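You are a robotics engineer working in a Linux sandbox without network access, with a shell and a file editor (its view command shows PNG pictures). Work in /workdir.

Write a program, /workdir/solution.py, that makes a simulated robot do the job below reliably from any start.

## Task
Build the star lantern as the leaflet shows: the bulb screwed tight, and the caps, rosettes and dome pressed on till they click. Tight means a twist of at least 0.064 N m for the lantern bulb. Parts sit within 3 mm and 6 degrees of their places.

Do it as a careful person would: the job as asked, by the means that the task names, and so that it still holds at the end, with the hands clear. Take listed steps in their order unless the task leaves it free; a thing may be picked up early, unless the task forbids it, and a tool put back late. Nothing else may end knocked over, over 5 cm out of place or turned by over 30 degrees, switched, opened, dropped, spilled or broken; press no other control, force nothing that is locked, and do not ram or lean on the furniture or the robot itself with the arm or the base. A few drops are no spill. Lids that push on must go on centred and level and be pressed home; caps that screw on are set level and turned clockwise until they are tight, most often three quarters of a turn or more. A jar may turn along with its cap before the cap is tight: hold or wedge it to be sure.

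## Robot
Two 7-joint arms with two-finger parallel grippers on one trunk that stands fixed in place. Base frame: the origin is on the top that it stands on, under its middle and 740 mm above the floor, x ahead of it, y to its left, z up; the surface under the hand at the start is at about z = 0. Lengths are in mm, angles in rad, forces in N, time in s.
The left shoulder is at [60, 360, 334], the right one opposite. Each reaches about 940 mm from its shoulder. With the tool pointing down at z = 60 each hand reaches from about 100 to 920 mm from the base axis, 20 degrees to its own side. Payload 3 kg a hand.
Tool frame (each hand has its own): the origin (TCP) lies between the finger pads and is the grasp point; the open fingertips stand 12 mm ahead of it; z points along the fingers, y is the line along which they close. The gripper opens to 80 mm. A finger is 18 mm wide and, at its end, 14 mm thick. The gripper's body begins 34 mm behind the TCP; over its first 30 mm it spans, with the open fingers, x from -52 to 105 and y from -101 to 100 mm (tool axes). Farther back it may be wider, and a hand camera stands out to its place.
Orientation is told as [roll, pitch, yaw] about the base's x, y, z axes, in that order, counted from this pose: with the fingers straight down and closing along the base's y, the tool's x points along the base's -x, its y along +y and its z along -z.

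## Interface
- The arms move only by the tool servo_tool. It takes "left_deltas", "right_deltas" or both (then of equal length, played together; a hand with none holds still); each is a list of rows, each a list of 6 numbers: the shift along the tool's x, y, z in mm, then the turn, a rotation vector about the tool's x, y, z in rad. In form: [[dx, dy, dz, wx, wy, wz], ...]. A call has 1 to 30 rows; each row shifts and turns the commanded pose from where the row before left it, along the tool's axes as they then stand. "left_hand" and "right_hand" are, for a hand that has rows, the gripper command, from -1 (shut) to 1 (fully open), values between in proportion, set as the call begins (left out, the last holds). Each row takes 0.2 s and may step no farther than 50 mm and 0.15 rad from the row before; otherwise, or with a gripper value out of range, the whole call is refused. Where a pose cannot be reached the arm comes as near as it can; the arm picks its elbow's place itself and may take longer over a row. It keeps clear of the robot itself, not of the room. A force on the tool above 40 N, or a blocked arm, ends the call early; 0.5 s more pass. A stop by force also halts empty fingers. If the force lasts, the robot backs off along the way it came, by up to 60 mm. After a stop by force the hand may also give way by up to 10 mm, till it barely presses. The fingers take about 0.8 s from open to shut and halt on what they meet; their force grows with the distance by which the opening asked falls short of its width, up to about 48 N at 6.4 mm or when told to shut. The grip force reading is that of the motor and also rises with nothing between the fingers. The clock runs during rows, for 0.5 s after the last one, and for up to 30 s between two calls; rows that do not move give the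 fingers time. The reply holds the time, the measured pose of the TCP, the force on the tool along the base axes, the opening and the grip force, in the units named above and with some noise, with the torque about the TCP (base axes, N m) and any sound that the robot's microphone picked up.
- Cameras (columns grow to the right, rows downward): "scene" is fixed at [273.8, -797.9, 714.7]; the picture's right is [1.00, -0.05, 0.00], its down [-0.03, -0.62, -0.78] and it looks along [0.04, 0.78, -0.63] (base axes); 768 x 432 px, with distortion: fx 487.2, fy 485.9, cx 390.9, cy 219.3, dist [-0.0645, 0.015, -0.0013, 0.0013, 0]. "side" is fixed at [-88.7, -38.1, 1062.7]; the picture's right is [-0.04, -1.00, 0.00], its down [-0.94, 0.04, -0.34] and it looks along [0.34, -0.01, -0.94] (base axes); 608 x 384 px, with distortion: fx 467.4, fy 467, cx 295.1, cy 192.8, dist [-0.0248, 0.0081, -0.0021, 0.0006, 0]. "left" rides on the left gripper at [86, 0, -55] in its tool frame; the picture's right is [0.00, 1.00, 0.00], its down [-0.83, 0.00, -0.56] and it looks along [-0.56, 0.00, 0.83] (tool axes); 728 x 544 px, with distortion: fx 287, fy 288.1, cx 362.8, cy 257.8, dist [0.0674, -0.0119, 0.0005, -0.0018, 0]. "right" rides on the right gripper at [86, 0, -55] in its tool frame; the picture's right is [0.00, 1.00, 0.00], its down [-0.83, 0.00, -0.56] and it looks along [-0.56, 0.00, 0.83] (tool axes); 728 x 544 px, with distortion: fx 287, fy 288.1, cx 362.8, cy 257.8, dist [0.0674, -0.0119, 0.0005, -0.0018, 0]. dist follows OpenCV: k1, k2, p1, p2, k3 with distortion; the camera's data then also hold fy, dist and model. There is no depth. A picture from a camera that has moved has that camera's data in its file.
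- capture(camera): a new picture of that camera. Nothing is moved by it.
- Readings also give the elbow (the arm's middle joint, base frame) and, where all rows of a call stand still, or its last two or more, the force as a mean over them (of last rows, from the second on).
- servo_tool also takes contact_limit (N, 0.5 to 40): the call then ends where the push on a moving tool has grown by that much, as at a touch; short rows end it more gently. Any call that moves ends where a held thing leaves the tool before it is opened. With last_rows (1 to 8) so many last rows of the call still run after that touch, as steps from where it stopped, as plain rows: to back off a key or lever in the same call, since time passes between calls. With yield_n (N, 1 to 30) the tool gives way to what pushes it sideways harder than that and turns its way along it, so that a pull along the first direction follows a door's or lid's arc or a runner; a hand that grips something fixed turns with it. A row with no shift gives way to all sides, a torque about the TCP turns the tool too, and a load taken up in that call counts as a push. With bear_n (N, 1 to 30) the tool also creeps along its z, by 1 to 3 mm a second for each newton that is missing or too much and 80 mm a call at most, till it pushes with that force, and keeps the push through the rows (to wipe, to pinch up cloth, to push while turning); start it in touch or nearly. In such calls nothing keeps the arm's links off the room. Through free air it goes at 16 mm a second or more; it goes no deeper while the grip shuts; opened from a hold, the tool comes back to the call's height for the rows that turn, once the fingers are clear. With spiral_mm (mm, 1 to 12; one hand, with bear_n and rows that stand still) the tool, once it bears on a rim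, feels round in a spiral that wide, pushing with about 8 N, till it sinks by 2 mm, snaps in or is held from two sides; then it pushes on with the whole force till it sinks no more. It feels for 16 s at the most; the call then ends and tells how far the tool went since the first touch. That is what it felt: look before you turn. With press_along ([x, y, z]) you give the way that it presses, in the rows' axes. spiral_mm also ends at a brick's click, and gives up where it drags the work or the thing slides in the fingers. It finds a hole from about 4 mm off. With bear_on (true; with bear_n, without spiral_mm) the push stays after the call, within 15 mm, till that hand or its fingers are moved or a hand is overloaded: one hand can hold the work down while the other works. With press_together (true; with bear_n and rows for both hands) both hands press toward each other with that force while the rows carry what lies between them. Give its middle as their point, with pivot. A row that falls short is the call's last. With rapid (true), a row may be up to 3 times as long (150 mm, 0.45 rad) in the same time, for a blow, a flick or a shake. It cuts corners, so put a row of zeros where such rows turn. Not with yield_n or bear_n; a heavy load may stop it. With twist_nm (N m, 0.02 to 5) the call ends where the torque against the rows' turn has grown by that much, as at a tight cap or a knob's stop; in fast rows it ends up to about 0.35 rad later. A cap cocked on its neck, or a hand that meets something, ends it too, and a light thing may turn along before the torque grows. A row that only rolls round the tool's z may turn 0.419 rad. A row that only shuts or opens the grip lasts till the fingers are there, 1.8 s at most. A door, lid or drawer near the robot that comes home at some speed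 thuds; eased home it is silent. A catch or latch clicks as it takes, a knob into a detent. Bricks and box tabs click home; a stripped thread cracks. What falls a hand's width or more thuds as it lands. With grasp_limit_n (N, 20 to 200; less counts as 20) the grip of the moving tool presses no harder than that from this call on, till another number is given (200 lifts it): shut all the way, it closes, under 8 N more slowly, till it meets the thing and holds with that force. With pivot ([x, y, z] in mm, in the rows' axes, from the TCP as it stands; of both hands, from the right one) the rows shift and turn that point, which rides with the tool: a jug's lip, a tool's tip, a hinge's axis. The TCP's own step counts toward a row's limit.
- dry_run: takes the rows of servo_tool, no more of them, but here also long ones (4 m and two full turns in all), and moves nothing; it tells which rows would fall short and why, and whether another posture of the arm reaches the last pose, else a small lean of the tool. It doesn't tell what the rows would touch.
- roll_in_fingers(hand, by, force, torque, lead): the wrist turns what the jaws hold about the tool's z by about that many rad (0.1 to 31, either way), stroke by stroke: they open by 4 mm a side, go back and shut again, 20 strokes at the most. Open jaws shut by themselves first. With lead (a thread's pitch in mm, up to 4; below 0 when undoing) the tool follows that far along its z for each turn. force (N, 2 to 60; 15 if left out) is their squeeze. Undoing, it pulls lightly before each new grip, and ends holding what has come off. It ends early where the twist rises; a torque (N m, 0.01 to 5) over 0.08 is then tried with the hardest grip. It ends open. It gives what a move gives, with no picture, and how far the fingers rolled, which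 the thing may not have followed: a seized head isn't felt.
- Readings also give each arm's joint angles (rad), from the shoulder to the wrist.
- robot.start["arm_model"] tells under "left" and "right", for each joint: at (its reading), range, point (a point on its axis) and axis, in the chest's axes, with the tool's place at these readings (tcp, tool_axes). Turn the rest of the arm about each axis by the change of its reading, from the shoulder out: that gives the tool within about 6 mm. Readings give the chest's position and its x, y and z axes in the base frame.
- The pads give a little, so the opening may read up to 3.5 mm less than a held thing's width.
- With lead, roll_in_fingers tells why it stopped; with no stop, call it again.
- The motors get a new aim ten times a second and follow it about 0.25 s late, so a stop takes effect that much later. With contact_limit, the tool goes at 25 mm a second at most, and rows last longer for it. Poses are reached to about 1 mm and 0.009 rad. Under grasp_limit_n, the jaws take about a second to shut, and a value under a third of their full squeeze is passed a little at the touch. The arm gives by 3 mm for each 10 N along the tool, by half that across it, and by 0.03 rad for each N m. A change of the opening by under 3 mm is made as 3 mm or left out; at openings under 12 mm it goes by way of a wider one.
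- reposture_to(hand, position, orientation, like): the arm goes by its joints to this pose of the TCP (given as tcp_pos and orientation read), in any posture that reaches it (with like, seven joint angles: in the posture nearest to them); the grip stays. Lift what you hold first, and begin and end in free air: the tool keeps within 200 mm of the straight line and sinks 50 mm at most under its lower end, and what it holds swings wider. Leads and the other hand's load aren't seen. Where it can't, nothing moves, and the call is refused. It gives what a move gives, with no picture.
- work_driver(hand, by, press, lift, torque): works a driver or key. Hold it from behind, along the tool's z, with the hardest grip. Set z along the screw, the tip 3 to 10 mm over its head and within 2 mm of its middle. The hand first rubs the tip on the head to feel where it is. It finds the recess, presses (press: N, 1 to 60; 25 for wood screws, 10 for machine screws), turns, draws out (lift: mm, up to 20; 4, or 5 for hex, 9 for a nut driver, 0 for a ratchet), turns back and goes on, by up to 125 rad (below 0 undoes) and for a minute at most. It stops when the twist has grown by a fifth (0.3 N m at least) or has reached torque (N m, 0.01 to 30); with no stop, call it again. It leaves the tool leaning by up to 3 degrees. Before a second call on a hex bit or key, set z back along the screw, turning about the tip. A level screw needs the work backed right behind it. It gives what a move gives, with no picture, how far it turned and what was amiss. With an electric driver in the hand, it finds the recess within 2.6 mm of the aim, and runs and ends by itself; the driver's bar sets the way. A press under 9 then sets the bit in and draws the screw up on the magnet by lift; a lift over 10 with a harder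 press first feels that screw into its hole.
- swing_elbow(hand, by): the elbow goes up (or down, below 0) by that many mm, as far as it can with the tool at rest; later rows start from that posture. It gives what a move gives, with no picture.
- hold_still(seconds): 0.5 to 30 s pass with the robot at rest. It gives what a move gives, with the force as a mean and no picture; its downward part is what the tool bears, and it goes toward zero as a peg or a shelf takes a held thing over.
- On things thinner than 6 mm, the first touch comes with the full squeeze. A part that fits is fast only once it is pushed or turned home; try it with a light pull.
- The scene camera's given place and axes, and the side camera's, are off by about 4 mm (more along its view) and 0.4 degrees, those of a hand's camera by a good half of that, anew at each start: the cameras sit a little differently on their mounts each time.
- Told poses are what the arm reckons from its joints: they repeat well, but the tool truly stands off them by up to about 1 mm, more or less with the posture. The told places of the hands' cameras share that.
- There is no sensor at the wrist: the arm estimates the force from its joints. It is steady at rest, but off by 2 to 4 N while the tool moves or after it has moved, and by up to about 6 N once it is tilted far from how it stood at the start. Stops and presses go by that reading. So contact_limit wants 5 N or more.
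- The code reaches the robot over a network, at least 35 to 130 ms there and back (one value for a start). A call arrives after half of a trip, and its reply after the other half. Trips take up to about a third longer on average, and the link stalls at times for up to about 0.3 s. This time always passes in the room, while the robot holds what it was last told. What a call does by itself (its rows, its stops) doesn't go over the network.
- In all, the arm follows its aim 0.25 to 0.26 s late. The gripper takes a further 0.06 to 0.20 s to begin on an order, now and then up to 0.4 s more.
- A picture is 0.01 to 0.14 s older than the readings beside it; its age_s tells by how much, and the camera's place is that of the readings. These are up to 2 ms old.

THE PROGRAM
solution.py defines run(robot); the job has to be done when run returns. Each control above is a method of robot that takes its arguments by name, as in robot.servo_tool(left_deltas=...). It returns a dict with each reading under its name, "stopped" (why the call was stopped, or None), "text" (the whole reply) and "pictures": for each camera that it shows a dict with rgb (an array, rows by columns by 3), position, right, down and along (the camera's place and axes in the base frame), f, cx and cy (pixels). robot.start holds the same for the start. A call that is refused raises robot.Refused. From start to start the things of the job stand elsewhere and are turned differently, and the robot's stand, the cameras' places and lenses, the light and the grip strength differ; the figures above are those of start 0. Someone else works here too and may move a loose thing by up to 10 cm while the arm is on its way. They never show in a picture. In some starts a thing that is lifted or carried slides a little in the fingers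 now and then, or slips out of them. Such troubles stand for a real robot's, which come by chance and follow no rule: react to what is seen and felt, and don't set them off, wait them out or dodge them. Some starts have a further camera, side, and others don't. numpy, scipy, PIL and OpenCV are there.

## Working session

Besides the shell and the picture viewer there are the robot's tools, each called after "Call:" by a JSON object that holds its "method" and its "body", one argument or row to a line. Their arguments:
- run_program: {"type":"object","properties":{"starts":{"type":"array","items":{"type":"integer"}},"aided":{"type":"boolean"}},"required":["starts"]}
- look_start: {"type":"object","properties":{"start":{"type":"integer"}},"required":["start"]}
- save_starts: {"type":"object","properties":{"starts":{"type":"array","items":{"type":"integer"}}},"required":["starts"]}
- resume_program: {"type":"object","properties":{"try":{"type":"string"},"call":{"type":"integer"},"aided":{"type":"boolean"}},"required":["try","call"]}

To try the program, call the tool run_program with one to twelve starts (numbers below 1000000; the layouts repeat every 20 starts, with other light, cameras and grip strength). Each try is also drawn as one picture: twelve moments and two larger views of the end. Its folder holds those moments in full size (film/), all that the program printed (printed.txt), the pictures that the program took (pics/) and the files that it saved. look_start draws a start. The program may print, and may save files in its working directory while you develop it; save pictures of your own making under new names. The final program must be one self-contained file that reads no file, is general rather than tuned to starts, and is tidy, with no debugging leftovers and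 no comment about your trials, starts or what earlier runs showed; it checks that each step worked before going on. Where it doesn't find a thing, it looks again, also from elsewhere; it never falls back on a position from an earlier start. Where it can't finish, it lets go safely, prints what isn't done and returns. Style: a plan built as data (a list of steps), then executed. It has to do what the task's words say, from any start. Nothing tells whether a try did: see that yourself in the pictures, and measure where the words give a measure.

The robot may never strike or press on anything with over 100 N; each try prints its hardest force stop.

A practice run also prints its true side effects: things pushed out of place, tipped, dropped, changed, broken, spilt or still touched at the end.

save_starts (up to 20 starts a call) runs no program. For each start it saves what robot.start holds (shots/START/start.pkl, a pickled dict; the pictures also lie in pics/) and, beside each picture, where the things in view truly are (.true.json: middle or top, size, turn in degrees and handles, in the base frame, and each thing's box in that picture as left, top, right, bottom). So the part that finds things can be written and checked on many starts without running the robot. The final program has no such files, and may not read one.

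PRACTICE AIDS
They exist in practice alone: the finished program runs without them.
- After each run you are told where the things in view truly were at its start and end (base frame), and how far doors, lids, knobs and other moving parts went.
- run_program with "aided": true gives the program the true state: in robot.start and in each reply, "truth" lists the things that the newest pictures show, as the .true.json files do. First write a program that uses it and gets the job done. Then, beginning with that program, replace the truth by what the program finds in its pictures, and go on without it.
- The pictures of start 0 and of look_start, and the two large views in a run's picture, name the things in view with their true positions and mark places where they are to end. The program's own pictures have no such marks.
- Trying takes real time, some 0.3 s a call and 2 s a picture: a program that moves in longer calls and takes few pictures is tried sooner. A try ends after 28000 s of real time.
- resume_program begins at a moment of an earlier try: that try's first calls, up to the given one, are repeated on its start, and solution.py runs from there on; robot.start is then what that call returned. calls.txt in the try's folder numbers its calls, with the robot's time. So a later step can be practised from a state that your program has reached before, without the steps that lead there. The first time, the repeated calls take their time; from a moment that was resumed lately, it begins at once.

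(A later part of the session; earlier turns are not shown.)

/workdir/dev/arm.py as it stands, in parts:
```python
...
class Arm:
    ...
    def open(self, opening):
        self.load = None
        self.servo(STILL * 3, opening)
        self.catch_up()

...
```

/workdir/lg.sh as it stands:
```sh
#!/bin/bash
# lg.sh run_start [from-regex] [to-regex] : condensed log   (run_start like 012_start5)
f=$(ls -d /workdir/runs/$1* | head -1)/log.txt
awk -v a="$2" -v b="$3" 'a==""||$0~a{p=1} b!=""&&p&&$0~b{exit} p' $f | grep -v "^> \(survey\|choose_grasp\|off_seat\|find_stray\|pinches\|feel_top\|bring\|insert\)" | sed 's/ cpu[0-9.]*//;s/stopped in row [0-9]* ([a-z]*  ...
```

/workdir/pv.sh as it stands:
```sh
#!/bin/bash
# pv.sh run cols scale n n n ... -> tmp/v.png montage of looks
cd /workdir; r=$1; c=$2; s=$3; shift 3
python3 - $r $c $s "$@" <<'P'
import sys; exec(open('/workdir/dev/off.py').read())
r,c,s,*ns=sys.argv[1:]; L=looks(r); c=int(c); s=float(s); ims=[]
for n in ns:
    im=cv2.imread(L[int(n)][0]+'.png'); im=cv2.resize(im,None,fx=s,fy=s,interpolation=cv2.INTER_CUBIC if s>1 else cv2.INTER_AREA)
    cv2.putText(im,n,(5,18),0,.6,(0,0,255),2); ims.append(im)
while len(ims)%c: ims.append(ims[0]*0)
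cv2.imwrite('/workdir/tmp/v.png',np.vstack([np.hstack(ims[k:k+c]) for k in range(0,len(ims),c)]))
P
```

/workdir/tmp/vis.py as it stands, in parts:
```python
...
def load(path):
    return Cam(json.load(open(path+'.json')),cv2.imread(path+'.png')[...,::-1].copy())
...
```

```bash
cd /workdir; ./lg.sh 020_start25 "carry_out dome" | grep -v "^\. " | cut -c1-220 | head -150
```

```text
> carry_out dome
~ #496 fit_frame [298.83 -8.79 0.44 0.01 0. 2.86] d[-0.77 -0.09 0.44 0.01 0. -0.28] n500 s0.90
< survey dom(500,239)
< choose_grasp [500.39 239.06 44.3 -0.24 -0.]
> pick dome
~ #500 look_again [500. 240.26 0.69 -0. 0. -157.91] d[-0.08 -1.26 0.69 -0. -0. -0.] n118 s0.91
~ #503 look_again [499.96 240.25 0.74 -0. 0. -157.91] d[0.04 -0. 0.05 -0. -0. 0.] n190 s0.66
! SETBACK bring the dome left the fingers
~ #513 fit_frame [299.7 -7.89 0.04 -0.03 0.1 2.68] d[0.91 0.85 0.04 -0.02 0.1 -0.19] n698 s0.92
~ #522 fit_frame [299.73 -7.99 -0.4 -0. -0.01 2.79] d[0.03 -0.1 -0.4 -0.01 -0.01 0.11] n180 s0.69
SEARCH dome [482.61 165.38] False true None
~ #524 fit_frame [298.67 -8.76 0.37 0.03 0.03 2.86] d[-1.1 -0.71 0.37 0.03 0.03 0.07] n510 s0.91
~ #533 fit_frame [299.8 -8.18 -0.62 -0.01 -0.03 2.87] d[1.16 0.52 -0.62 -0.02 -0.03 0.01] n210 s0.74
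SEARCH dome [476.72 157.17] False true None
~ #542 fit_frame [299.8 -8.18 0. 0. 0. 2.87] d[0. 0. 0. 0. 0. -0.] n0 s0.00
SEARCH dome [91.24 384.65] False true None
~ #544 fit_frame [299.88 -8.32 0.42 -0.05 0.04 2.79] d[0.07 -0.14 0.42 -0.05 0.04 -0.08] n506 s0.93
~ #553 fit_frame [299.62 -8.07 -0.52 -0.02 -0.03 2.84] d[-0.25 0.26 -0.52 -0.02 -0.03 0.05] n202 s0.73
SEARCH dome [476.26 158.71] False true None
~ #562 fit_frame [299.62 -8.07 0. 0. 0. 2.84] d[-0. 0. 0. 0. 0. -0.] n0 s0.00
SEARCH dome [74.14 410.64] False true None
~ #564 fit_frame [297.4 -10.55 -0.15 0.02 -0.05 2.36] d[-2.34 -2.37 -0.15 0.02 -0.05 -0.48] n131 s0.69
~ #564 fit_frame [297.3 -10.55 -0.12 0.01 -0.05 2.27] d[-0.94 -4.51 -0.12 0.01 -0.05 -0.77] n136 s0.56
~ #573 fit_frame [299.73 -7.9 -0.81 0.02 -0.04 2.8] d[0.12 0.16 -0.81 0.02 -0.04 -0.04] n216 s0.72
SEARCH dome [478.74 139.72] False true None
~ #582 fit_frame [299.73 -7.9 0. 0. 0. 2.8] d[0. -0. 0. 0. 0. -0.] n0 s0.00
SEARCH dome [77.06 382.03] False true None
~ #584 fit_frame [298.61 -8.7 -0.17 -0.06 0.01 2.8] d[-1.16 -0.74 -0.17 -0.06 0.01 -0.] n353 s0.88
~ #593 fit_frame [299.73 -7.95 -0.73 0.02 -0.02 2.86] d[1.16 0.69 -0.73 0.02 -0.02 0.06] n211 s0.71
SEARCH dome [476.65 143.17] False true None
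~ #602 fit_frame [299.73 -7.95 0. 0. 0. 2.86] d[0. 0. 0. 0. 0. 0.] n0 s0.00
SEARCH dome [722.5 314.07] False true None
~ #604 fit_frame [298.77 -8.64 -0.27 0.05 0.04 2.82] d[-0.99 -0.64 -0.27 0.06 0.04 -0.04] n382 s0.93
~ #613 fit_frame [299.62 -7.93 -0.65 0.01 -0.01 2.73] d[0.89 0.67 -0.65 0.01 -0.01 -0.09] n187 s0.72
SEARCH dome [485.05 158.17] False true None
~ #622 fit_frame [299.62 -7.93 0. 0. 0. 2.73] d[0. 0. 0. 0. 0. -0.] n0 s0.00
SEARCH dome [715.84 333.24] False true None
< find_stray None
~ #624 fit_frame [298.68 -8.98 0.24 -0.01 0.02 2.95] d[-0.99 -1.01 0.24 -0.01 0.02 0.22] n515 s0.92
< survey dom(481,153)
< choose_grasp None
> rescue dome
< pinches 1120 0.6 [477.27 154.86 44.95 -0.42 -0.] w55; 0.6 [480.92 153.21 44.95 -0.16 -0.] w56;
> set_down
~ #638 fit_frame [298.26 -9.01 -1.14 -0.1 0.09 2.71] d[-0.43 -0.01 -1.14 -0.09 0.09 -0.23] n216 s0.71
~ #640 fit_frame [298.76 -9.05 0.4 0.01 0.01 2.89] d[0.5 -0.06 0.4 0.01 0.01 0.17] n505 s0.90
~ #649 fit_frame [299.53 -7.72 -0.06 -0. 0. 2.76] d[0.83 1.29 -0.06 -0. 0. -0.12] n19 s0.95
SEARCH dome [512.22 235.93] False true None
~ #658 fit_frame [298.76 -9.05 0. 0. 0. 2.89] d[0. 0. 0. 0. 0. 0.] n0 s0.00
SEARCH dome [269.62 580.36] False true None
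~ #660 fit_frame [299.8 -8.35 0.47 -0.08 0.03 2.85] d[1.07 0.64 0.47 -0.08 0.03 -0.03] n489 s0.93
~ #669 fit_frame [299.8 -8.35 0. 0. 0. 2.85] d[0. 0. 0. 0. 0. 0.] n0 s0.00
SEARCH dome [73.26 414.61] True true None
< find_stray [13.16 434.3 27.14] tilt 52
> rescue dome
< pinches 297 3.2 [14.61 426.91 34.7 -1.13 0.77] w58; 3.3 [13.32 431.3 30.02 -1.13 0.77] w60;
? dry left hand would fall short: row 10, 11, 12 (row 10: joint 5 at its end (1 is at the shoulder); short by 22.0 mm and 0.175 rad; no clear post
? dry left hand would fall short: row 10, 11, 12 (row 10: joint 5 at its end (1 is at the shoulder); short by 22.0 mm and 0.175 rad; no clear post
? dry left hand would fall short: row 10, 11, 12 (row 10: joint 5 at its end (1 is at the shoulder); short by 21.0 mm and 0.175 rad; no clear post
? dry left hand would fall short: row 10, 11, 12 (row 10: joint 5 at its end (1 is at the shoulder); short by 22.0 mm and 0.175 rad; no clear post
? dry left hand would fall short: row 10, 11, 12 (row 10: joint 5 at its end (1 is at the shoulder); short by 21.0 mm and 0.175 rad; no clear post
? dry left hand would fall short: row 10, 11, 12 (row 10: joint 5 at its end (1 is at the shoulder); short by 22.0 mm and 0.175 rad; no clear post
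? dry left hand would fall short: row 10, 11, 12 (row 10: joint 5 at its end (1 is at the shoulder); short by 21.0 mm and 0.175 rad; no clear post
? dry left hand would fall short: row 10, 11, 12 (row 10: joint 5 at its end (1 is at the shoulder); short by 22.0 mm and 0.175 rad; no clear post
? dry left hand would fall short: row 10, 11, 12 (row 10: joint 5 at its end (1 is at the shoulder); short by 22.0 mm and 0.175 rad; no clear post
? dry left hand would fall short: row 10, 11, 12 (row 10: joint 5 at its end (1 is at the shoulder); short by 21.0 mm and 0.175 rad; no clear post
? dry left hand would fall short: row 10, 11, 12 (row 10: joint 5 at its end (1 is at the shoulder); short by 20.0 mm and 0.175 rad; no clear post
? dry left hand would fall short: row 10, 11, 12 (row 10: joint 5 at its end (1 is at the shoulder); short by 26.0 mm and 0.209 rad; no clear post
? dry left hand would fall short: row 10, 11, 12 (row 10: joint 5 at its end (1 is at the shoulder); short by 22.0 mm and 0.175 rad; no clear post
? dry left hand would fall short: row 10, 11, 12 (row 10: joint 5 at its end (1 is at the shoulder); short by 21.0 mm and 0.175 rad; no clear post
? dry left hand would fall short: row 10, 11, 12 (row 10: joint 5 at its end (1 is at the shoulder); short by 20.0 mm and 0.175 rad; no clear post
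? dry left hand would fall short: row 10, 11, 12 (row 10: joint 5 at its end (1 is at the shoulder); short by 21.0 mm and 0.175 rad; no clear post
? dry left hand would fall short: row 10, 11, 12 (row 10: joint 5 at its end (1 is at the shoulder); short by 21.0 mm and 0.175 rad; no clear post
? dry left hand would fall short: row 10, 11, 12 (row 10: joint 5 at its end (1 is at the shoulder); short by 21.0 mm and 0.175 rad; no clear post
? dry left hand would fall short: row 10, 11, 12 (row 10: joint 5 at its end (1 is at the shoulder); short by 21.0 mm and 0.175 rad; no clear post
? dry left hand would fall short: row 10 (row 10: the arm would meet the robot's body; short by 27.0 mm and 0.0 rad; no clear posture reaches the 
? dry left hand would fall short: row 10 (row 10: the arm would meet the robot's body; short by 37.0 mm and 0.0 rad; no clear posture reaches the 
? dry left hand would fall short: row 10 (row 10: the arm would meet the robot's body; short by 32.0 mm and 0.0 rad; no clear posture reaches the 
? dry left hand would fall short: row 10, 11 (row 10: the arm would meet the robot's body; short by 235.0 mm and 0.087 rad; no clear posture reach
? dry left hand would fall short: row 10, 11 (row 10: joint 4 at its end (1 is at the shoulder); short by 234.0 mm and 0.087 rad; no clear posture
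? dry left hand would fall short: row 10, 11 (row 10: the arm would meet the robot's body; short by 235.0 mm and 0.087 rad; no clear posture reach
? dry left hand would fall short: row 10 (row 10: the arm would meet the robot's body; short by 24.0 mm and 0.0 rad; no clear posture reaches the 
? dry left hand would fall short: row 10, 11 (row 10: the arm would meet the robot's body; short by 238.0 mm and 0.087 rad; no clear posture reach
? dry left hand would fall short: row 10, 11 (row 10: the arm would meet the robot's body; short by 240.0 mm and 0.087 rad; no clear posture reach
? dry left hand would fall short: row 10, 11 (row 10: the arm would meet the robot's body; short by 238.0 mm and 0.087 rad; no clear posture reach
? dry left hand would fall short: row 10 (row 10: the arm would meet the robot's body; short by 21.0 mm and 0.0 rad; no clear posture reaches the 
? dry left hand would fall short: row 10 (row 10: the arm would meet the robot's body; short by 29.0 mm and 0.0 rad; no clear posture reaches the 
? dry left hand would fall short: row 10, 11 (row 10: the arm would meet the robot's body; short by 233.0 mm and 0.087 rad; no clear posture reach
? dry left hand would fall short: row 10, 11 (row 10: the arm would meet the robot's body; short by 231.0 mm and 0.087 rad; no clear posture reach
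? dry left hand would fall short: row 10 (row 10: the arm would meet the robot's body; short by 20.0 mm and 0.0 rad; no clear posture reaches the 
? dry left hand would fall short: row 10, 11 (row 10: the arm would meet the robot's body; short by 231.0 mm and 0.087 rad; no clear posture reach
? dry left hand would fall short: row 10 (row 10: the arm would meet the robot's body; short by 37.0 mm and 0.0 rad; no clear posture reaches the 
? dry left hand would fall short: row 10 (row 10: the arm would meet the robot's body; short by 44.0 mm and 0.0 rad; no clear posture reaches the 
? dry left hand would fall short: row 10 (row 10: the arm would meet the robot's body; short by 40.0 mm and 0.0 rad; no clear posture reaches the 
? dry left hand would fall short: row 10 (row 10: the arm would meet the robot's body; short by 27.0 mm and 0.0 rad; no clear posture reaches the 
? dry left hand would fall short: row 10, 11 (row 10: the arm would meet the robot's body; short by 242.0 mm and 0.087 rad; no clear posture reach
? dry left hand would fall short: row 10, 11 (row 10: the arm would meet the robot's body; short by 241.0 mm and 0.087 rad; no clear posture reach
? dry left hand would fall short: row 10, 11 (row 10: the arm would meet the robot's body; short by 241.0 mm and 0.087 rad; no clear posture reach
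? dry left hand would fall short: row 10 (row 10: the arm would meet the robot's body; short by 46.0 mm and 0.0 rad; no clear posture reaches the 
? dry left hand would fall short: row 10 (row 10: joint 4 at its end (1 is at the shoulder); short by 42.0 mm and 0.0 rad; no clear posture reache
? dry left hand would fall short: row 10 (row 10: the arm would meet the robot's body; short by 35.0 mm and 0.0 rad; no clear posture reaches the 
? dry left hand would fall short: row 10 (row 10: joint 4 at its end (1 is at the shoulder); short by 39.0 mm and 0.0 rad; no clear posture reache
? dry left hand would fall short: row 9, 10 (row 9: the arm would meet the robot's body; short by 4.0 mm and 0.0 rad; no clear posture reaches the
? dry left hand would fall short: row 10, 11 (row 10: joint 4 at its end (1 is at the shoulder); short by 228.0 mm and 0.087 rad; no clear posture
? dry left hand would fall short: row 10 (row 10: the arm would meet the robot's body; short by 26.0 mm and 0.0 rad; no clear posture reaches the 
? dry left hand would fall short: row 9, 10 (row 9: the arm would meet the robot's body; short by 4.0 mm and 0.0 rad; no clear posture reaches the
? dry left hand would fall short: row 10, 11 (row 10: joint 4 at its end (1 is at the shoulder); short by 227.0 mm and 0.087 rad; no clear posture
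? dry left hand would fall short: row 10, 11 (row 10: joint 4 at its end (1 is at the shoulder); short by 231.0 mm and 0.087 rad; no clear posture
? dry left hand would fall short: row 10, 11 (row 10: joint 4 at its end (1 is at the shoulder); short by 230.0 mm and 0.087 rad; no clear posture
? dry left hand would fall short: row 10 (row 10: the arm would meet the robot's body; short by 37.0 mm and 0.0 rad; no clear posture reaches the 
? dry left hand would fall short: row 9, 10 (row 9: the arm would meet the robot's body; short by 4.0 mm and 0.0 rad; no clear posture reaches the
? dry left hand would fall short: row 10, 11 (row 10: joint 4 at its end (1 is at the shoulder); short by 225.0 mm and 0.087 rad; no clear posture
? dry left hand would fall short: row 10, 11 (row 10: joint 4 at its end (1 is at the shoulder); short by 225.0 mm and 0.087 rad; no clear posture
? dry left hand would fall short: row 10, 11, 12 (row 10: joint 5 at its end (1 is at the shoulder); short by 21.0 mm and 0.175 rad; no clear post
? dry left hand would fall short: row 10, 11, 12 (row 10: joint 5 at its end (1 is at the shoulder); short by 20.0 mm and 0.175 rad; no clear post
? dry left hand would fall short: row 10, 11 (row 10: joint 4 at its end (1 is at the shoulder); short by 232.0 mm and 0.087 rad; no clear posture
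? dry left hand would fall short: row 9, 10 (row 9: the arm would meet the robot's body; short by 4.0 mm and 0.0 rad; no clear posture reaches the
? dry left hand would fall short: row 10 (row 10: the arm would meet the robot's body; short by 34.0 mm and 0.0 rad; no clear posture reaches the 
? dry left hand would fall short: row 10, 11 (row 10: joint 4 at its end (1 is at the shoulder); short by 230.0 mm and 0.087 rad; no clear posture
? dry left hand would fall short: row 10, 11 (row 10: joint 4 at its end (1 is at the shoulder); short by 229.0 mm and 0.087 rad; no clear posture
? dry left hand would fall short: row 10, 11, 12 (row 10: joint 5 at its end (1 is at the shoulder); short by 21.0 mm and 0.175 rad; no clear post
? dry left hand would fall short: row 10, 11 (row 10: joint 4 at its end (1 is at the shoulder); short by 223.0 mm and 0.105 rad; no clear posture
? dry left hand would fall short: row 10 (row 10: the arm would meet the robot's body; short by 35.0 mm and 0.0 rad; no clear posture reaches the 
? dry left hand would fall short: row 10 (row 10: the arm would meet the robot's body; short by 30.0 mm and 0.0 rad; no clear posture reaches the 
? dry left hand would fall short: row 10 (row 10: the arm would meet the robot's body; short by 37.0 mm and 0.0 rad; no clear posture reaches the 
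? dry left hand would fall short: row 10 (row 10: the arm would meet the robot's body; short by 34.0 mm and 0.0 rad; no clear posture reaches the 
? dry left hand would fall short: row 10, 11 (row 10: the arm would meet the robot's body; short by 239.0 mm and 0.087 rad; no clear posture reach
? dry left hand would fall short: row 10, 11 (row 10: the arm would meet the robot's body; short by 11.0 mm and 0.0 rad; no clear posture reaches 
? dry left hand would fall short: row 10, 11 (row 10: the arm would meet the robot's body; short by 11.0 mm and 0.0 rad; no clear posture reaches 
? dry left hand would fall short: row 10 (row 10: the arm would meet the robot's body; short by 26.0 mm and 0.0 rad; no clear posture reaches the 
? dry left hand would fall short: row 10, 11 (row 10: joint 4 at its end (1 is at the shoulder); short by 229.0 mm and 0.087 rad; no clear posture
? dry left hand would fall short: row 10, 11 (row 10: joint 4 at its end (1 is at the shoulder); short by 225.0 mm and 0.087 rad; no clear posture
? dry left hand would fall short: row 10, 11 (row 10: joint 4 at its end (1 is at the shoulder); short by 226.0 mm and 0.087 rad; no clear posture
? dry left hand would fall short: row 10, 11 (row 10: the arm would meet the robot's body; short by 11.0 mm and 0.0 rad; no clear posture reaches 
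? dry left hand would fall short: row 10, 11 (row 10: joint 4 at its end (1 is at the shoulder); short by 232.0 mm and 0.087 rad; no clear posture
? dry left hand would fall short: row 10 (row 10: the arm would meet the robot's body; short by 24.0 mm and 0.0 rad; no clear posture reaches the 
? dry left hand would fall short: row 10 (row 10: the arm would meet the robot's body; short by 30.0 mm and 0.0 rad; no clear posture reaches the 
? dry left hand would fall short: row 10 (row 10: joint 4 at its end (1 is at the shoulder); short by 43.0 mm and 0.0 rad; no clear posture reache
? dry left hand would fall short: row 10 (row 10: the arm would meet the robot's body; short by 34.0 mm and 0.0 rad; no clear posture reaches the 
? dry left hand would fall short: row 10 (row 10: the arm would meet the robot's body; short by 41.0 mm and 0.0 rad; no clear posture reaches the 
? dry left hand would fall short: row 10 (row 10: the arm would meet the robot's body; short by 36.0 mm and 0.0 rad; no clear posture reaches the 
? dry left hand would fall short: row 10, 11 (row 10: the arm would meet the robot's body; short by 13.0 mm and 0.0 rad; no clear posture reaches 
? dry left hand would fall short: row 10, 11 (row 10: the arm would meet the robot's body; short by 13.0 mm and 0.0 rad; no clear posture reaches 
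? dry left hand would fall short: row 10, 11 (row 10: joint 4 at its end (1 is at the shoulder); short by 227.0 mm and 0.087 rad; no clear posture
? dry left hand would fall short: row 10 (row 10: joint 4 at its end (1 is at the shoulder); short by 39.0 mm and 0.0 rad; no clear posture reache
? dry left hand would fall short: row 10, 11 (row 10: the arm would meet the robot's body; short by 13.0 mm and 0.0 rad; no clear posture reaches 
? dry left hand would fall short: row 10 (row 10: the arm would meet the robot's body; short by 29.0 mm and 0.0 rad; no clear posture reaches the 
? dry left hand would fall short: row 10 (row 10: the arm would meet the robot's body; short by 32.0 mm and 0.0 rad; no clear posture reaches the 
? dry left hand would fall short: row 10, 11 (row 10: the arm would meet the robot's body; short by 18.0 mm and 0.0 rad; no clear posture reaches 
? dry left hand would fall short: row 10 (row 10: joint 4 at its end (1 is at the shoulder); short by 36.0 mm and 0.0 rad; no clear posture reache
```

View /workdir/runs/020_start25/film.png

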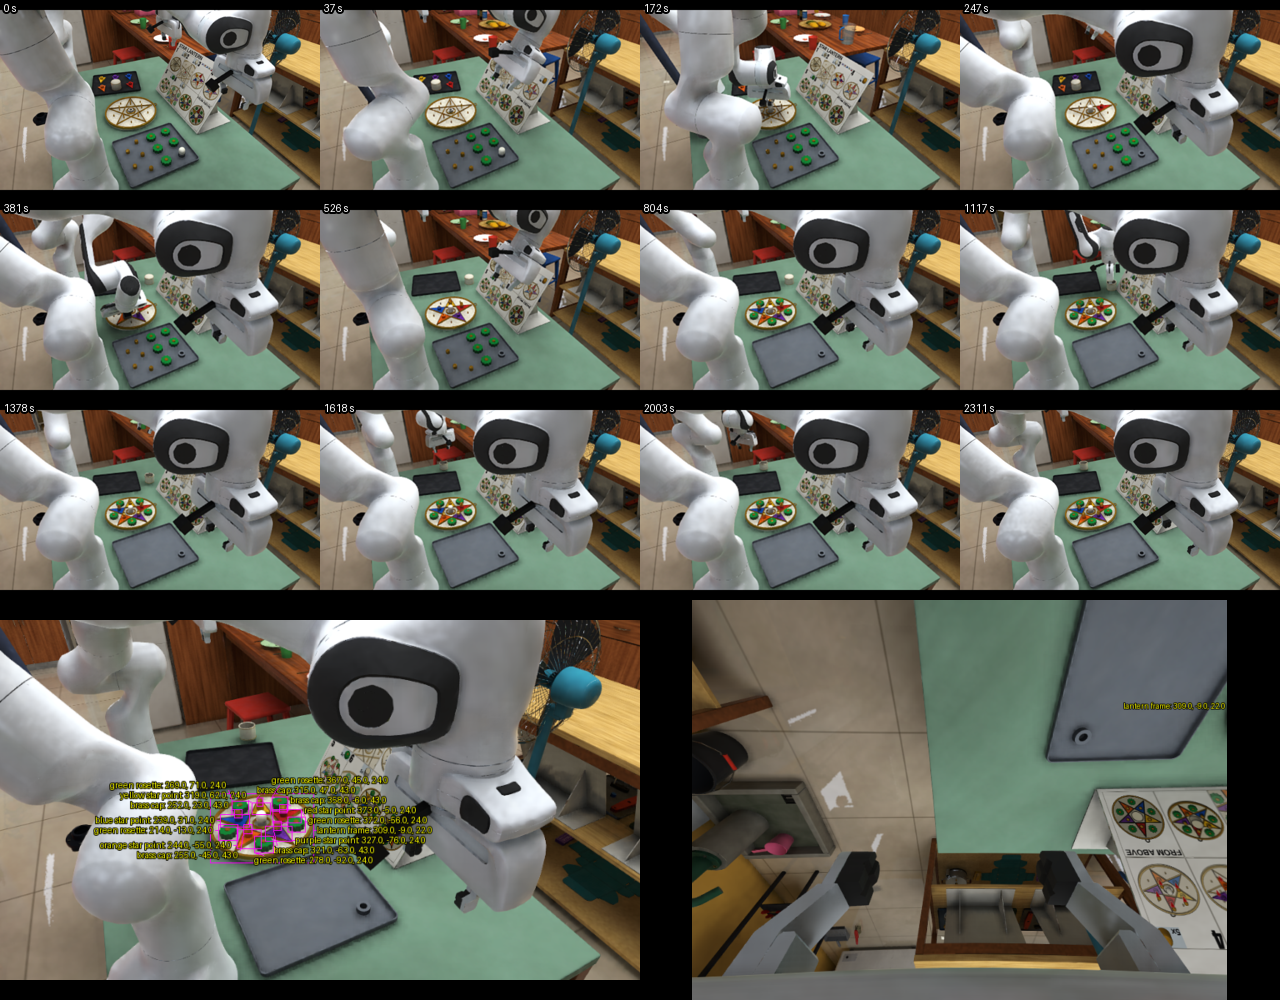

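```bash
cd /workdir && sed -i 's/| sed /| grep -v "^? dry" | sed /' lg.sh && ls runs/020_start25/look_5[0-3]* | tr '\n' ' '; ./lg.sh 020_start25 "pick dome$" | grep -A14 "#50[3-9]" | head -0; ./lg.sh 020_start25 "carry_out dome" | sed -n 8,24p | cut -c1-200; cat dev/off.py
```

```text
runs/020_start25/look_500.pkl runs/020_start25/look_503.pkl runs/020_start25/look_513.pkl runs/020_start25/look_516.pkl runs/020_start25/look_519.pkl runs/020_start25/look_522.pkl runs/020_start25/look_524.pkl runs/020_start25/look_527.pkl runs/020_start25/look_530.pkl runs/020_start25/look_533.pkl runs/020_start25/look_536.pkl runs/020_start25/look_539.pkl . #499 810.1 l [549. 226.6 104.5 -0.24 -0.] w66.0 g0.0 F[0.9 -1.4 0.9] 
~ #500 look_again [500. 240.26 0.69 -0. 0. -157.91] d[-0.08 -1.26 0.69 -0. -0. -0.] n118 s0.91
. #501 812.0 l [500.2 240.1 74.4 -0.24 -0.] w66.0 g0.0 F[3. -2.5 1.5] 
. #502 812.9 l [500.4 240.1 73.2 -0.24 -0.] w66.0 g0.0 F[2.3 -1.6 2.] 
~ #503 look_again [499.96 240.25 0.74 -0. 0. -157.91] d[0.04 -0. 0.05 -0. -0. 0.] n190 s0.66
. #504 814.1 l [500.4 240.1 73.2 -0.24 -0.] w66.0 g0.2 F[2.5 -1.6 1.9] 
. #505 817.2 l [499.9 240.1 45. -0.24 -0.] w66.0 g0.1 F[2.5 1.1 0.5] 
. #506 819.6 l [500.1 240.5 45. -0.24 0.] w54.7 g29.5 F[2.6 0.3 0.4] 
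. #507 821.0 l [499.7 240.2 73. -0.24 0.] w54.7 g29.5 F[0.7 -0.6 -0.2] 
. #509 823.1 l [395.7 111.6 106.9 -0.58 0.] w12.5 g0.1 F[0.3 -1.2 1.2] the held thing left the tool; the commanded pose is now the measured one
! SETBACK bring the dome left the fingers
. #510 824.7 l [395.7 111.6 106.8 -0.58 0.] w24.0 g0.0 F[0.1 -1.3 1.] 
. #511 826.7 l [395.4 112.2 167. -0.58 0.] w24.0 g0.1 F[1.1 -0.4 -0.7] 
. #512 829.3 l [435.8 81.8 170.3 -0.64 0.6] w79.7 g0.0 F[1.3 -3. 1.5] 
~ #513 fit_frame [299.7 -7.89 0.04 -0.03 0.1 2.68] d[0.91 0.85 0.04 -0.02 0.1 -0.19] n698 s0.92
. #515 833.1 l [482.8 165.3 145.7 -1.93 -0.] w79.7 g0.1 F[0.3 -1.9 0.3] 
. #518 839.3 l [482.5 165.6 145.7 1.07 -0.] w79.7 g0.1 F[1.8 -0.7 1.5] 
import json,sys,os
import numpy as np,cv2
from PIL import Image
def pic(path):
    j=json.load(open(path+'.json')); j['rgb']=np.array(Image.open(path+'.png').convert('RGB')); return j
import glob,pickle
def looks(run):
    d=glob.glob('/workdir/runs/'+run+'*')[0]
    P=sorted(f[:-4] for f in glob.glob(d+'/pics/*.png') if not os.path.basename(f).startswith('000_'))
    P.sort(key=lambda f:int(os.path.basename(f).split('_')[0]))
    L=sorted(glob.glob(d+'/look_*.pkl'),key=lambda f:int(f[:-4].split('_')[-1]))
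    assert len(P)==len(L),(len(P),len(L))
    return {int(l[:-4].split('_')[-1]):(p,l) for p,l in zip(P,L)}
def look(run,n):
    p,l=looks(run)[n]; m=pickle.load(open(l,'rb'))
    return View(pic(p),m['mount'],placed(finger_shape(m['opening']),m['pose']),m.get('gains',(1,1,1))),m
def load_src():
    return ''.join(open(f'/workdir/dev/{n}.py').read() for n in ('core','find','arm','job'))
```

```bash
cd /workdir && ./pv.sh 020_start25 3 0.6 513 516 519 522 524 624
```

```text
(no output)
```

View /workdir/tmp/v.png

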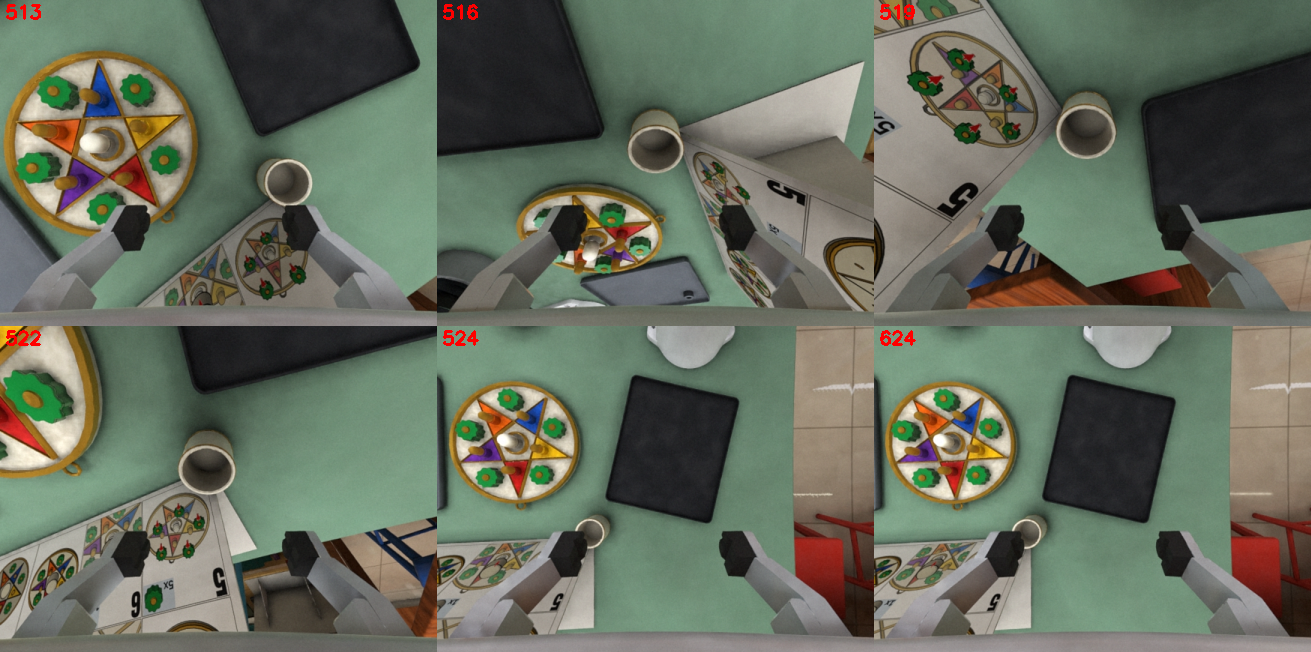

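```bash
cd /workdir && ./lg.sh 020_start25 "carry_out dome" | grep -v "^\. \|fit_frame" | sed -n '22,200p' | cut -c1-130 | awk '/SEARCH/{printf "%s %s %s %s; ", $3,$4,$5,""; next} {print}' | head -60; for s in 20 31 35; do grep COVER runs/020_start$s/log.txt | tr '\n' ' '; echo; done
```

```text
> rescue dome
< pinches 1120 0.6 [477.27 154.86 44.95 -0.42 -0.] w55; 0.6 [480.92 153.21 44.95 -0.16 -0.] w56;
> set_down
[512.22 235.93] False ; [269.62 580.36] False ; [73.26 414.61] True ; < find_stray [13.16 434.3 27.14] tilt 52
> rescue dome
< pinches 297 3.2 [14.61 426.91 34.7 -1.13 0.77] w58; 3.3 [13.32 431.3 30.02 -1.13 0.77] w60;
! SETBACK rescue the dome can't be gripped where it is
[266.48 580.79] False ; [89.08 385.8] False ; [74.16 415.78] False ; [248.27 586.43] False ; [74.96 382.36] False ; [297.86 582.11] False ; [504.47 233.81] False ; [309.62 578.13] False ; [86.8 395.95] False ; < find_stray None
< survey dom(504,234)
< choose_grasp [503.91 234.27 44.3 -0.37 -0.]
> pick dome
~ #926 look_again [502.3 240.26 10.59 -0. 0. 104.97] d[6.2 0.01 10.59 0. -0. -0.] n125 s0.95
~ #929 look_again [502.17 240.31 9.94 -0. -0. 104.97] d[0.08 0.12 -0.65 -0. 0. -0.] n157 s0.56
< bring True
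! SETBACK insert the dome missed its seat
< survey bul(431,357)
> set_down
< survey dom(414,485)
< choose_grasp [414.1 484.67 45.91 0.36 0.21]
> pick dome
~ #956 look_again [416.42 481.69 1.32 0. -0. -105.62] d[2.25 3.04 1.32 0. 0. -0.] n41 s0.41
! SETBACK pick the dome isn't where it was
[407.22 474.85] False ; [357.43 586.7] False ; [417.59 491.01] False ; [269.12 580.7] False ; [418.01 475.32] False ; [73.38 419.85] True ; < find_stray [26.81 445.51 45.96] tilt 114
> rescue dome
< pinches 97 4.1 [31.28 462.42 35.51 1.31 0.77] w56; 4.1 [31.99 465.11 38.39 1.31 0.77] w56;
! SETBACK rescue the dome can't be gripped where it is
[267.72 580.52] False ; [86.15 389.26] False ; [71.46 418.7] True ; < find_stray [39.17 456.85 57.77] tilt 102
> rescue dome
< pinches 106 3.3 [39.54 477.99 52.87 1.55 0.77] w56; 3.4 [39.49 475.21 49.99 1.55 0.77] w56;
! SETBACK rescue the fingers didn't close on the dome
[64.16 412.62] True ; < find_stray [16.9 449.09 42.79] tilt 48
> rescue dome
< pinches 390 2.0 [6.49 463.71 49.95 2.19 0.77] w55; 2.0 [5.28 465.41 52.11 2.19 0.77] w55;
! SETBACK rescue the dome can't be gripped where it is
[266.77 580.55] False ; [87.11 384.87] False ; [72.77 417.02] True ; < find_stray [30.62 445.57 44.81] tilt 104
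> rescue dome
< pinches 92 3.6 [32.36 463.79 36.72 1.48 0.77] w55; 3.7 [32.16 461.64 38.81 1.48 0.77] w55;
! SETBACK rescue the dome can't be gripped where it is
[271.1 580.87] False ; [90.32 382.37] False ; [71.34 418.93] True ; < find_stray [41.69 458.67 58.77] tilt 106
> rescue dome
< pinches 124 4.5 [43.78 479.5 53. 1.47 0.77] w56; 4.5 [43.56 477.35 55.08 1.47 0.77] w56;
! SETBACK rescue the fingers didn't close on the dome
[25.66 442.15] True ; < find_stray [-64.57 490.27 90.87] tilt 72
> rescue dome
< pinches 529 4.1 [-65.38 496.71 90.97 1.18 0.77] w70; 4.1 [-66.47 494.04 93.75 1.18 0.77] w70;
! SETBACK rescue the fingers didn't close on the dome
[21.32 444.16] True ; < find_stray [-55.58 485.83 90.92] tilt 82
> rescue dome
< pinches 418 4.9 [-77.18 482.39 88.71 3.3 0.77] w55; 4.9 [-79.31 482.05 86.63 3.3 0.77] w55;
! SETBACK rescue the fingers didn't close on the dome
[46.05 584.99] False ; [79.18 424.54] False ; [85.33 381.87] False ; [272.71 580.75] False ; [68.85 414.03] True ; < find_stray [34.34 452.69 51.83] tilt 104
> rescue dome
< pinches 117 5.4 [35.24 473.71 46.44 1.53 0.77] w56; 5.5 [35.15 471.55 48.53 1.53 0.77] w56;
! SETBACK rescue the fingers didn't close on the dome
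COVER 3 1.0 706
COVER 5 0.88 1500
COVER 8 0.87 1488
COVER 9 0.9 1505
COVER 6 1.0 1479
COVER 7 1.0 1480
COVER 3 0.0 0 COVER 5 0.91 1546 COVER 8 0.9 1511 COVER 9 0.9 1544 COVER 6 0.98 1561 COVER 7 1.0 1543 COVER 2 0.73 308 COVER 2 1.0 342 COVER 2 0.66 371 COVER 2 0.73 364 COVER 2 0.66 334 COVER 4 0.79 1370 COVER 4 0.76 1462 COVER 4 0.74 1493 COVER 4 0.76 1450 COVER 4 0.81 1365 COVER 3 1.0 3418 
COVER 3 0.0 0 COVER 5 0.9 1543 COVER 8 0.9 1488 COVER 9 0.92 1527 COVER 6 1.0 1509 COVER 7 1.0 1497 COVER 2 0.72 297 COVER 2 1.0 331 COVER 2 0.64 360 COVER 2 0.74 360 COVER 2 0.65 330 COVER 4 0.77 1357 COVER 4 0.75 1433 COVER 4 0.72 1475 COVER 4 0.75 1421 COVER 4 0.78 1352 COVER 3 1.0 3377 
COVER 3 0.0 0 COVER 5 0.9 1532 COVER 8 0.91 1519 COVER 9 0.9 1547 COVER 6 0.97 1542 COVER 7 1.0 1558 COVER 2 0.75 304 COVER 2 1.0 326 COVER 2 0.65 358 COVER 2 0.72 360 COVER 2 0.67 333 COVER 4 0.8 1360 COVER 4 0.76 1449 COVER 4 0.74 1477 COVER 4 0.75 1445 COVER 4 0.8 1366 COVER 3 1.0 3400 
```

```bash
cd /workdir && ./lg.sh 020_start31 "carry_out yellow" "carry_out cap 1" | grep -v "fit_frame" | cut -c1-150 | sed 's/F\[[^]]*\]//' | head -90
```

```text
> carry_out yellow point
. #201 406.1 l [420.5 280.2 299.8 -0. 0.6] w79.7 g0.0  
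< survey dom(501,290) yel(209,363)
< choose_grasp [208.95 362.85 27.44 -0.08 0.73]
> pick yellow point
. #204 409.5 l [219.9 363.3 105. -0.08 0.73] w31.0 g0.1  
~ #205 look_again [209.65 363.46 4. 0. 0. -94.58] d[-0.67 0.64 0. 0. -0. 0.12] n44 s0.71
. #206 411.0 l [215.5 364. 76.7 -0.08 0.73] w31.0 g0.1  
. #207 413.1 l [210. 363.5 44.8 -0.08 0.73] w31.0 g0.0  
~ #208 look_again [210.62 362.58 6.32 0. -0. -95.25] d[0.81 1.04 2.32 0. -0. -0.66] n98 s0.90
. #209 414.2 l [211.2 362.7 45.1 -0.09 0.73] w31.0 g0.0  
. #210 416.4 l [210.9 362.8 29.7 -0.09 0.73] w31.0 g0.0  
. #211 419.0 l [210.8 362.9 29.6 -0.09 0.74] w18.9 g32.5  
. #212 420.2 l [210.6 362.5 46.7 -0.09 0.74] w18.9 g32.0  
> set_down
. #214 422.3 l [340.3 500.8 84.9 0.46 0.74] w18.9 g32.5  
. #215 424.7 l [340.2 499.6 44.1 0.46 0.74] w18.9 g32.6  
. #216 427.8 l [340.5 500.2 25.6 0.46 0.74] w18.9 g32.4  TOUCH
. #217 429.2 l [340.4 500.1 25.5 0.46 0.74] w31.0 g0.1  
. #218 430.3 l [339.9 500. 44.4 0.46 0.74] w31.0 g0.1  
< bring False
. #219 433.4 l [419.7 279. 299.7 0. 0.6] w80.0 g0.1  
< survey dom(501,290) yel(340,501)
< choose_grasp [339.79 501.27 20.5 1.73 -0.]
> pick yellow point
. #223 438.2 l [331.6 550.9 105.4 1.73 0.] w32.0 g0.1  
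~ #224 look_again [339.68 500.29 1.02 -0. 0. -62.87] d[0.82 -0.54 1.02 -0. 0. -0.03] n96 s0.93
. #225 440.2 l [344.5 502.2 74.6 1.73 0.] w32.0 g0.0  
. #226 442.4 l [340.1 500.7 38.8 1.73 0.] w32.0 g0.0  
~ #227 look_again [339.54 500.46 0.43 -0. -0. -62.85] d[-0.22 -0.05 -0.59 -0. -0. 0.02] n176 s0.88
. #228 443.5 l [340.1 500.7 38.9 1.73 0.] w32.0 g0.0  
. #229 445.9 l [339.4 500.3 21.3 1.73 0.] w32.0 g0.0  
. #230 448.4 l [339.4 500.3 21.3 1.73 0.] w19.2 g32.6  
. #231 449.6 l [339.5 500.2 38.4 1.73 0.] w19.2 g32.9  
. #233 456.4 l [344.4 64.9 81.4 -1.93 0.01] w18.9 g32.4  
. #234 457.6 l [344.3 34.5 80.9 -2.18 0.01] w18.9 g32.2  
. #235 458.6 l [344.6 34.2 83.1 -2.19 0.01] w18.9 g32.2  
. #236 459.7 l [343.8 34.5 73.8 -2.19 0.01] w18.9 g31.8  
< bring True
T 237 yellow star point [-0.73 -2.11 1.01] 0 80.0 72.5
. #238 460.9 l [344.2 34.9 74.7 -2.19 0.] w18.9 g31.7  
. #239 465.3 l [344. 33.9 42.4 -2.19 0.] w18.9 g32.3  TOUCH
T 240 yellow star point [-1.11 -1.97 0.59] 0 80.0 72.5
< off_seat [-0.45 -0.86 7.16]
> settle yellow point
< off_seat [-0.45 -0.86 7.16]
. #241 471.4 l [344.3 33.9 41.4 -2.19 -0.01] w18.6 g30.2  
< off_seat [-0.56 -1.28 6.16]
. #242 477.4 l [344.1 33.6 40.9 -2.19 0.] w18.6 g30.1  
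< off_seat [-0.76 -1.22 5.66]
. #243 479.2 l [344. 33.7 40.9 -2.19 0.] w30.7 g0.0  
. #244 480.4 l [343.8 34.5 57.2 -2.19 0.] w30.7 g0.0  
. #245 481.4 l [343.4 34.4 61.1 -2.19 0.] w30.7 g0.1  
. #246 482.6 l [343.2 34.6 62.6 -2.19 -0.] w30.7 g0.1  
. #247 484.9 l [343.2 34.6 62.5 -2.19 -0.] w11.5 g0.1  
. #248 487.4 l [343.3 34.1 53.2 -2.19 -0.] w11.5 g0.3  TOUCH
< feel_top 6.5
! SETBACK settle the yellow point rests on the ribs
. #249 488.8 l [343. 34.6 53.1 -2.19 -0.] w22.7 g0.1  
. #250 490.8 l [342.6 34.7 112.9 -2.19 -0.] w22.7 g0.0  
. #251 494.4 l [375.8 -2.9 170.1 -0.86 0.6] w79.7 g0.2  
. #254 498.6 l [344. 33.9 101.1 -2.36 0.] w79.7 g0.0  
. #257 504.8 l [343.7 34.4 100.8 0.64 -0.] w79.7 g0.0  
. #260 508.6 l [343.6 34. 100.6 -0.85 0.] w79.7 g0.0  
SEARCH yellow point [343.45 34.18] True true ([344.0, 48.0, 31.0], 0)
< find_stray [343.86 47.5 31.01] tilt 4
> rescue yellow point
< pinches 873 0.8 [343.98 32.63 42.15 -0.89 -0.] w20; 0.8 [343.99 32.63 42.15 -1.15 -0.] w20;
. #263 517.4 l [343.5 32.3 74.1 -0.89 0.] w59.8 g0.0  
. #264 518.8 l [343.9 32.7 57.7 -0.89 -0.] w31.7 g0.1  
. #265 521.2 l [344.5 33.3 42.6 -0.89 -0.] w26.9 g0.0  
. #266 523.5 l [344.5 33.3 42.6 -0.89 -0.] w18.9 g24.9  
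. #267 524.7 l [344.5 32.6 59.7 -0.89 -0.] w18.6 g24.7  
> set_down
. #269 526.1 l [399.9 85. 86. -0.69 -0.03] w0.0 g21.4  the held thing left the tool; the commanded pose is now the measured one
! SETBACK set_down the yellow point left the fingers
! SETBACK rescue the yellow point left the fingers
. #270 527.5 l [399.8 84.9 86. -0.69 -0.03] w10.9 g0.0  
. #271 529.5 l [399.5 85.5 146.3 -0.7 -0.03] w10.9 g0.0  
. #272 531.8 l [438.4 53.7 170.2 -0.68 0.6] w80.0 g0.1  
. #275 536.2 l [379. 49.9 100.8 -2.27 0.] w80.0 g0.0  
. #278 542.4 l [379.3 49.8 100.5 0.73 -0.] w80.0 g0.1  
. #281 546.2 l [379.3 49.6 100.7 -0.78 0.] w80.0 g0.2  
SEARCH yellow point [378.93 49.72] True true ([381.0, 60.0, 30.0], 13)
< find_stray [381.27 60.32 28.52] tilt 17
> rescue yellow point
< pinches 614 0.9 [380.46 45.22 39.84 -0.32 0.26] w20; 1.1 [384.12 44. 38.81 -0.32 0.26] w20;
. #284 557.5 l [384.6 44. 76. -0.33 0.26] w27.8 g0.1  
. #285 559.1 l [384.2 44.1 55. -0.32 0.26] w27.8 g0.0  
. #286 561.3 l [380.7 44.9 39.8 -0.32 0.26] w27.8 g0.0  
```

```bash
cd /workdir && python3 - <<'P'
import pickle
for n in (205,208,224,227,237):
    m=pickle.load(open(f'runs/020_start31/look_{n:03d}.pkl','rb'))
    T=m['truth']; T=T['things'] if isinstance(T,dict) else T
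    print(n,[(t['centre'],t['yaw'],t['tilt']) for t in T if 'yellow' in t['name']])
P
grep "^T " runs/020_start31/log.txt | cut -c1-70 | head -20; ./pv.sh 020_start31 3 0.6 227 237 240
```

```text
205 [([210.0, 348.0, 14.0], -95.0, 0)]
208 [([210.0, 348.0, 14.0], -95.0, 0)]
224 [([348.0, 487.0, 10.0], -63.0, 0)]
227 [([348.0, 487.0, 10.0], -63.0, 0)]
237 [([346.0, 49.0, 62.0], 80.0, 0)]
T 45 lantern frame [-5.56 -7.11 19.21] 0 -90.0 161.9
T 88 red star point [-0.15 -0.72 -0.32] 0 0.0 0.6
T 91 red star point [-0.41 -0.78 0.11] 0 0.0 0.6
T 132 blue star point [-1.68 -0.22 0.02] 0 144.0 144.3
T 135 blue star point [-1.15 -0.01 0.43] 0 144.0 144.3
T 154 purple star point [-0.98 0.03 0.27] 0 -72.0 -71.6
T 157 purple star point [-1.03 -0.69 0.35] 0 -72.0 -71.6
T 195 orange star point [-1.55 0.11 1.07] 0 -143.0 -143.6
T 198 orange star point [-1.67 -0.01 1.53] 0 -143.0 -143.6
T 237 yellow star point [-0.73 -2.11 1.01] 0 80.0 72.5
T 240 yellow star point [-1.11 -1.97 0.59] 0 80.0 72.5
T 322 yellow star point [-0.05 -0.85 0.04] 0 72.0 72.5
T 325 yellow star point [0.69 -0.55 -0.17] 0 72.0 72.6
T 345 brass cap [0.04 -0.2 -0.16] 0 -7.0 126.3
T 348 brass cap [-0.15 0.04 -0.5] 0 -7.0 126.3
T 374 brass cap [0.87 -0.07 0.83] 0 -61.0 0.5
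T 377 brass cap [-0.06 -0.07 0.41] 0 -61.0 0.6
T 402 brass cap [-0.28 0.57 -0.33] 0 -27.0 -107.4
T 405 brass cap [0.26 -0.44 0.21] 0 -27.0 -107.4
T 433 brass cap [0.76 -0.16 1.12] 0 -79.0 18.2
```

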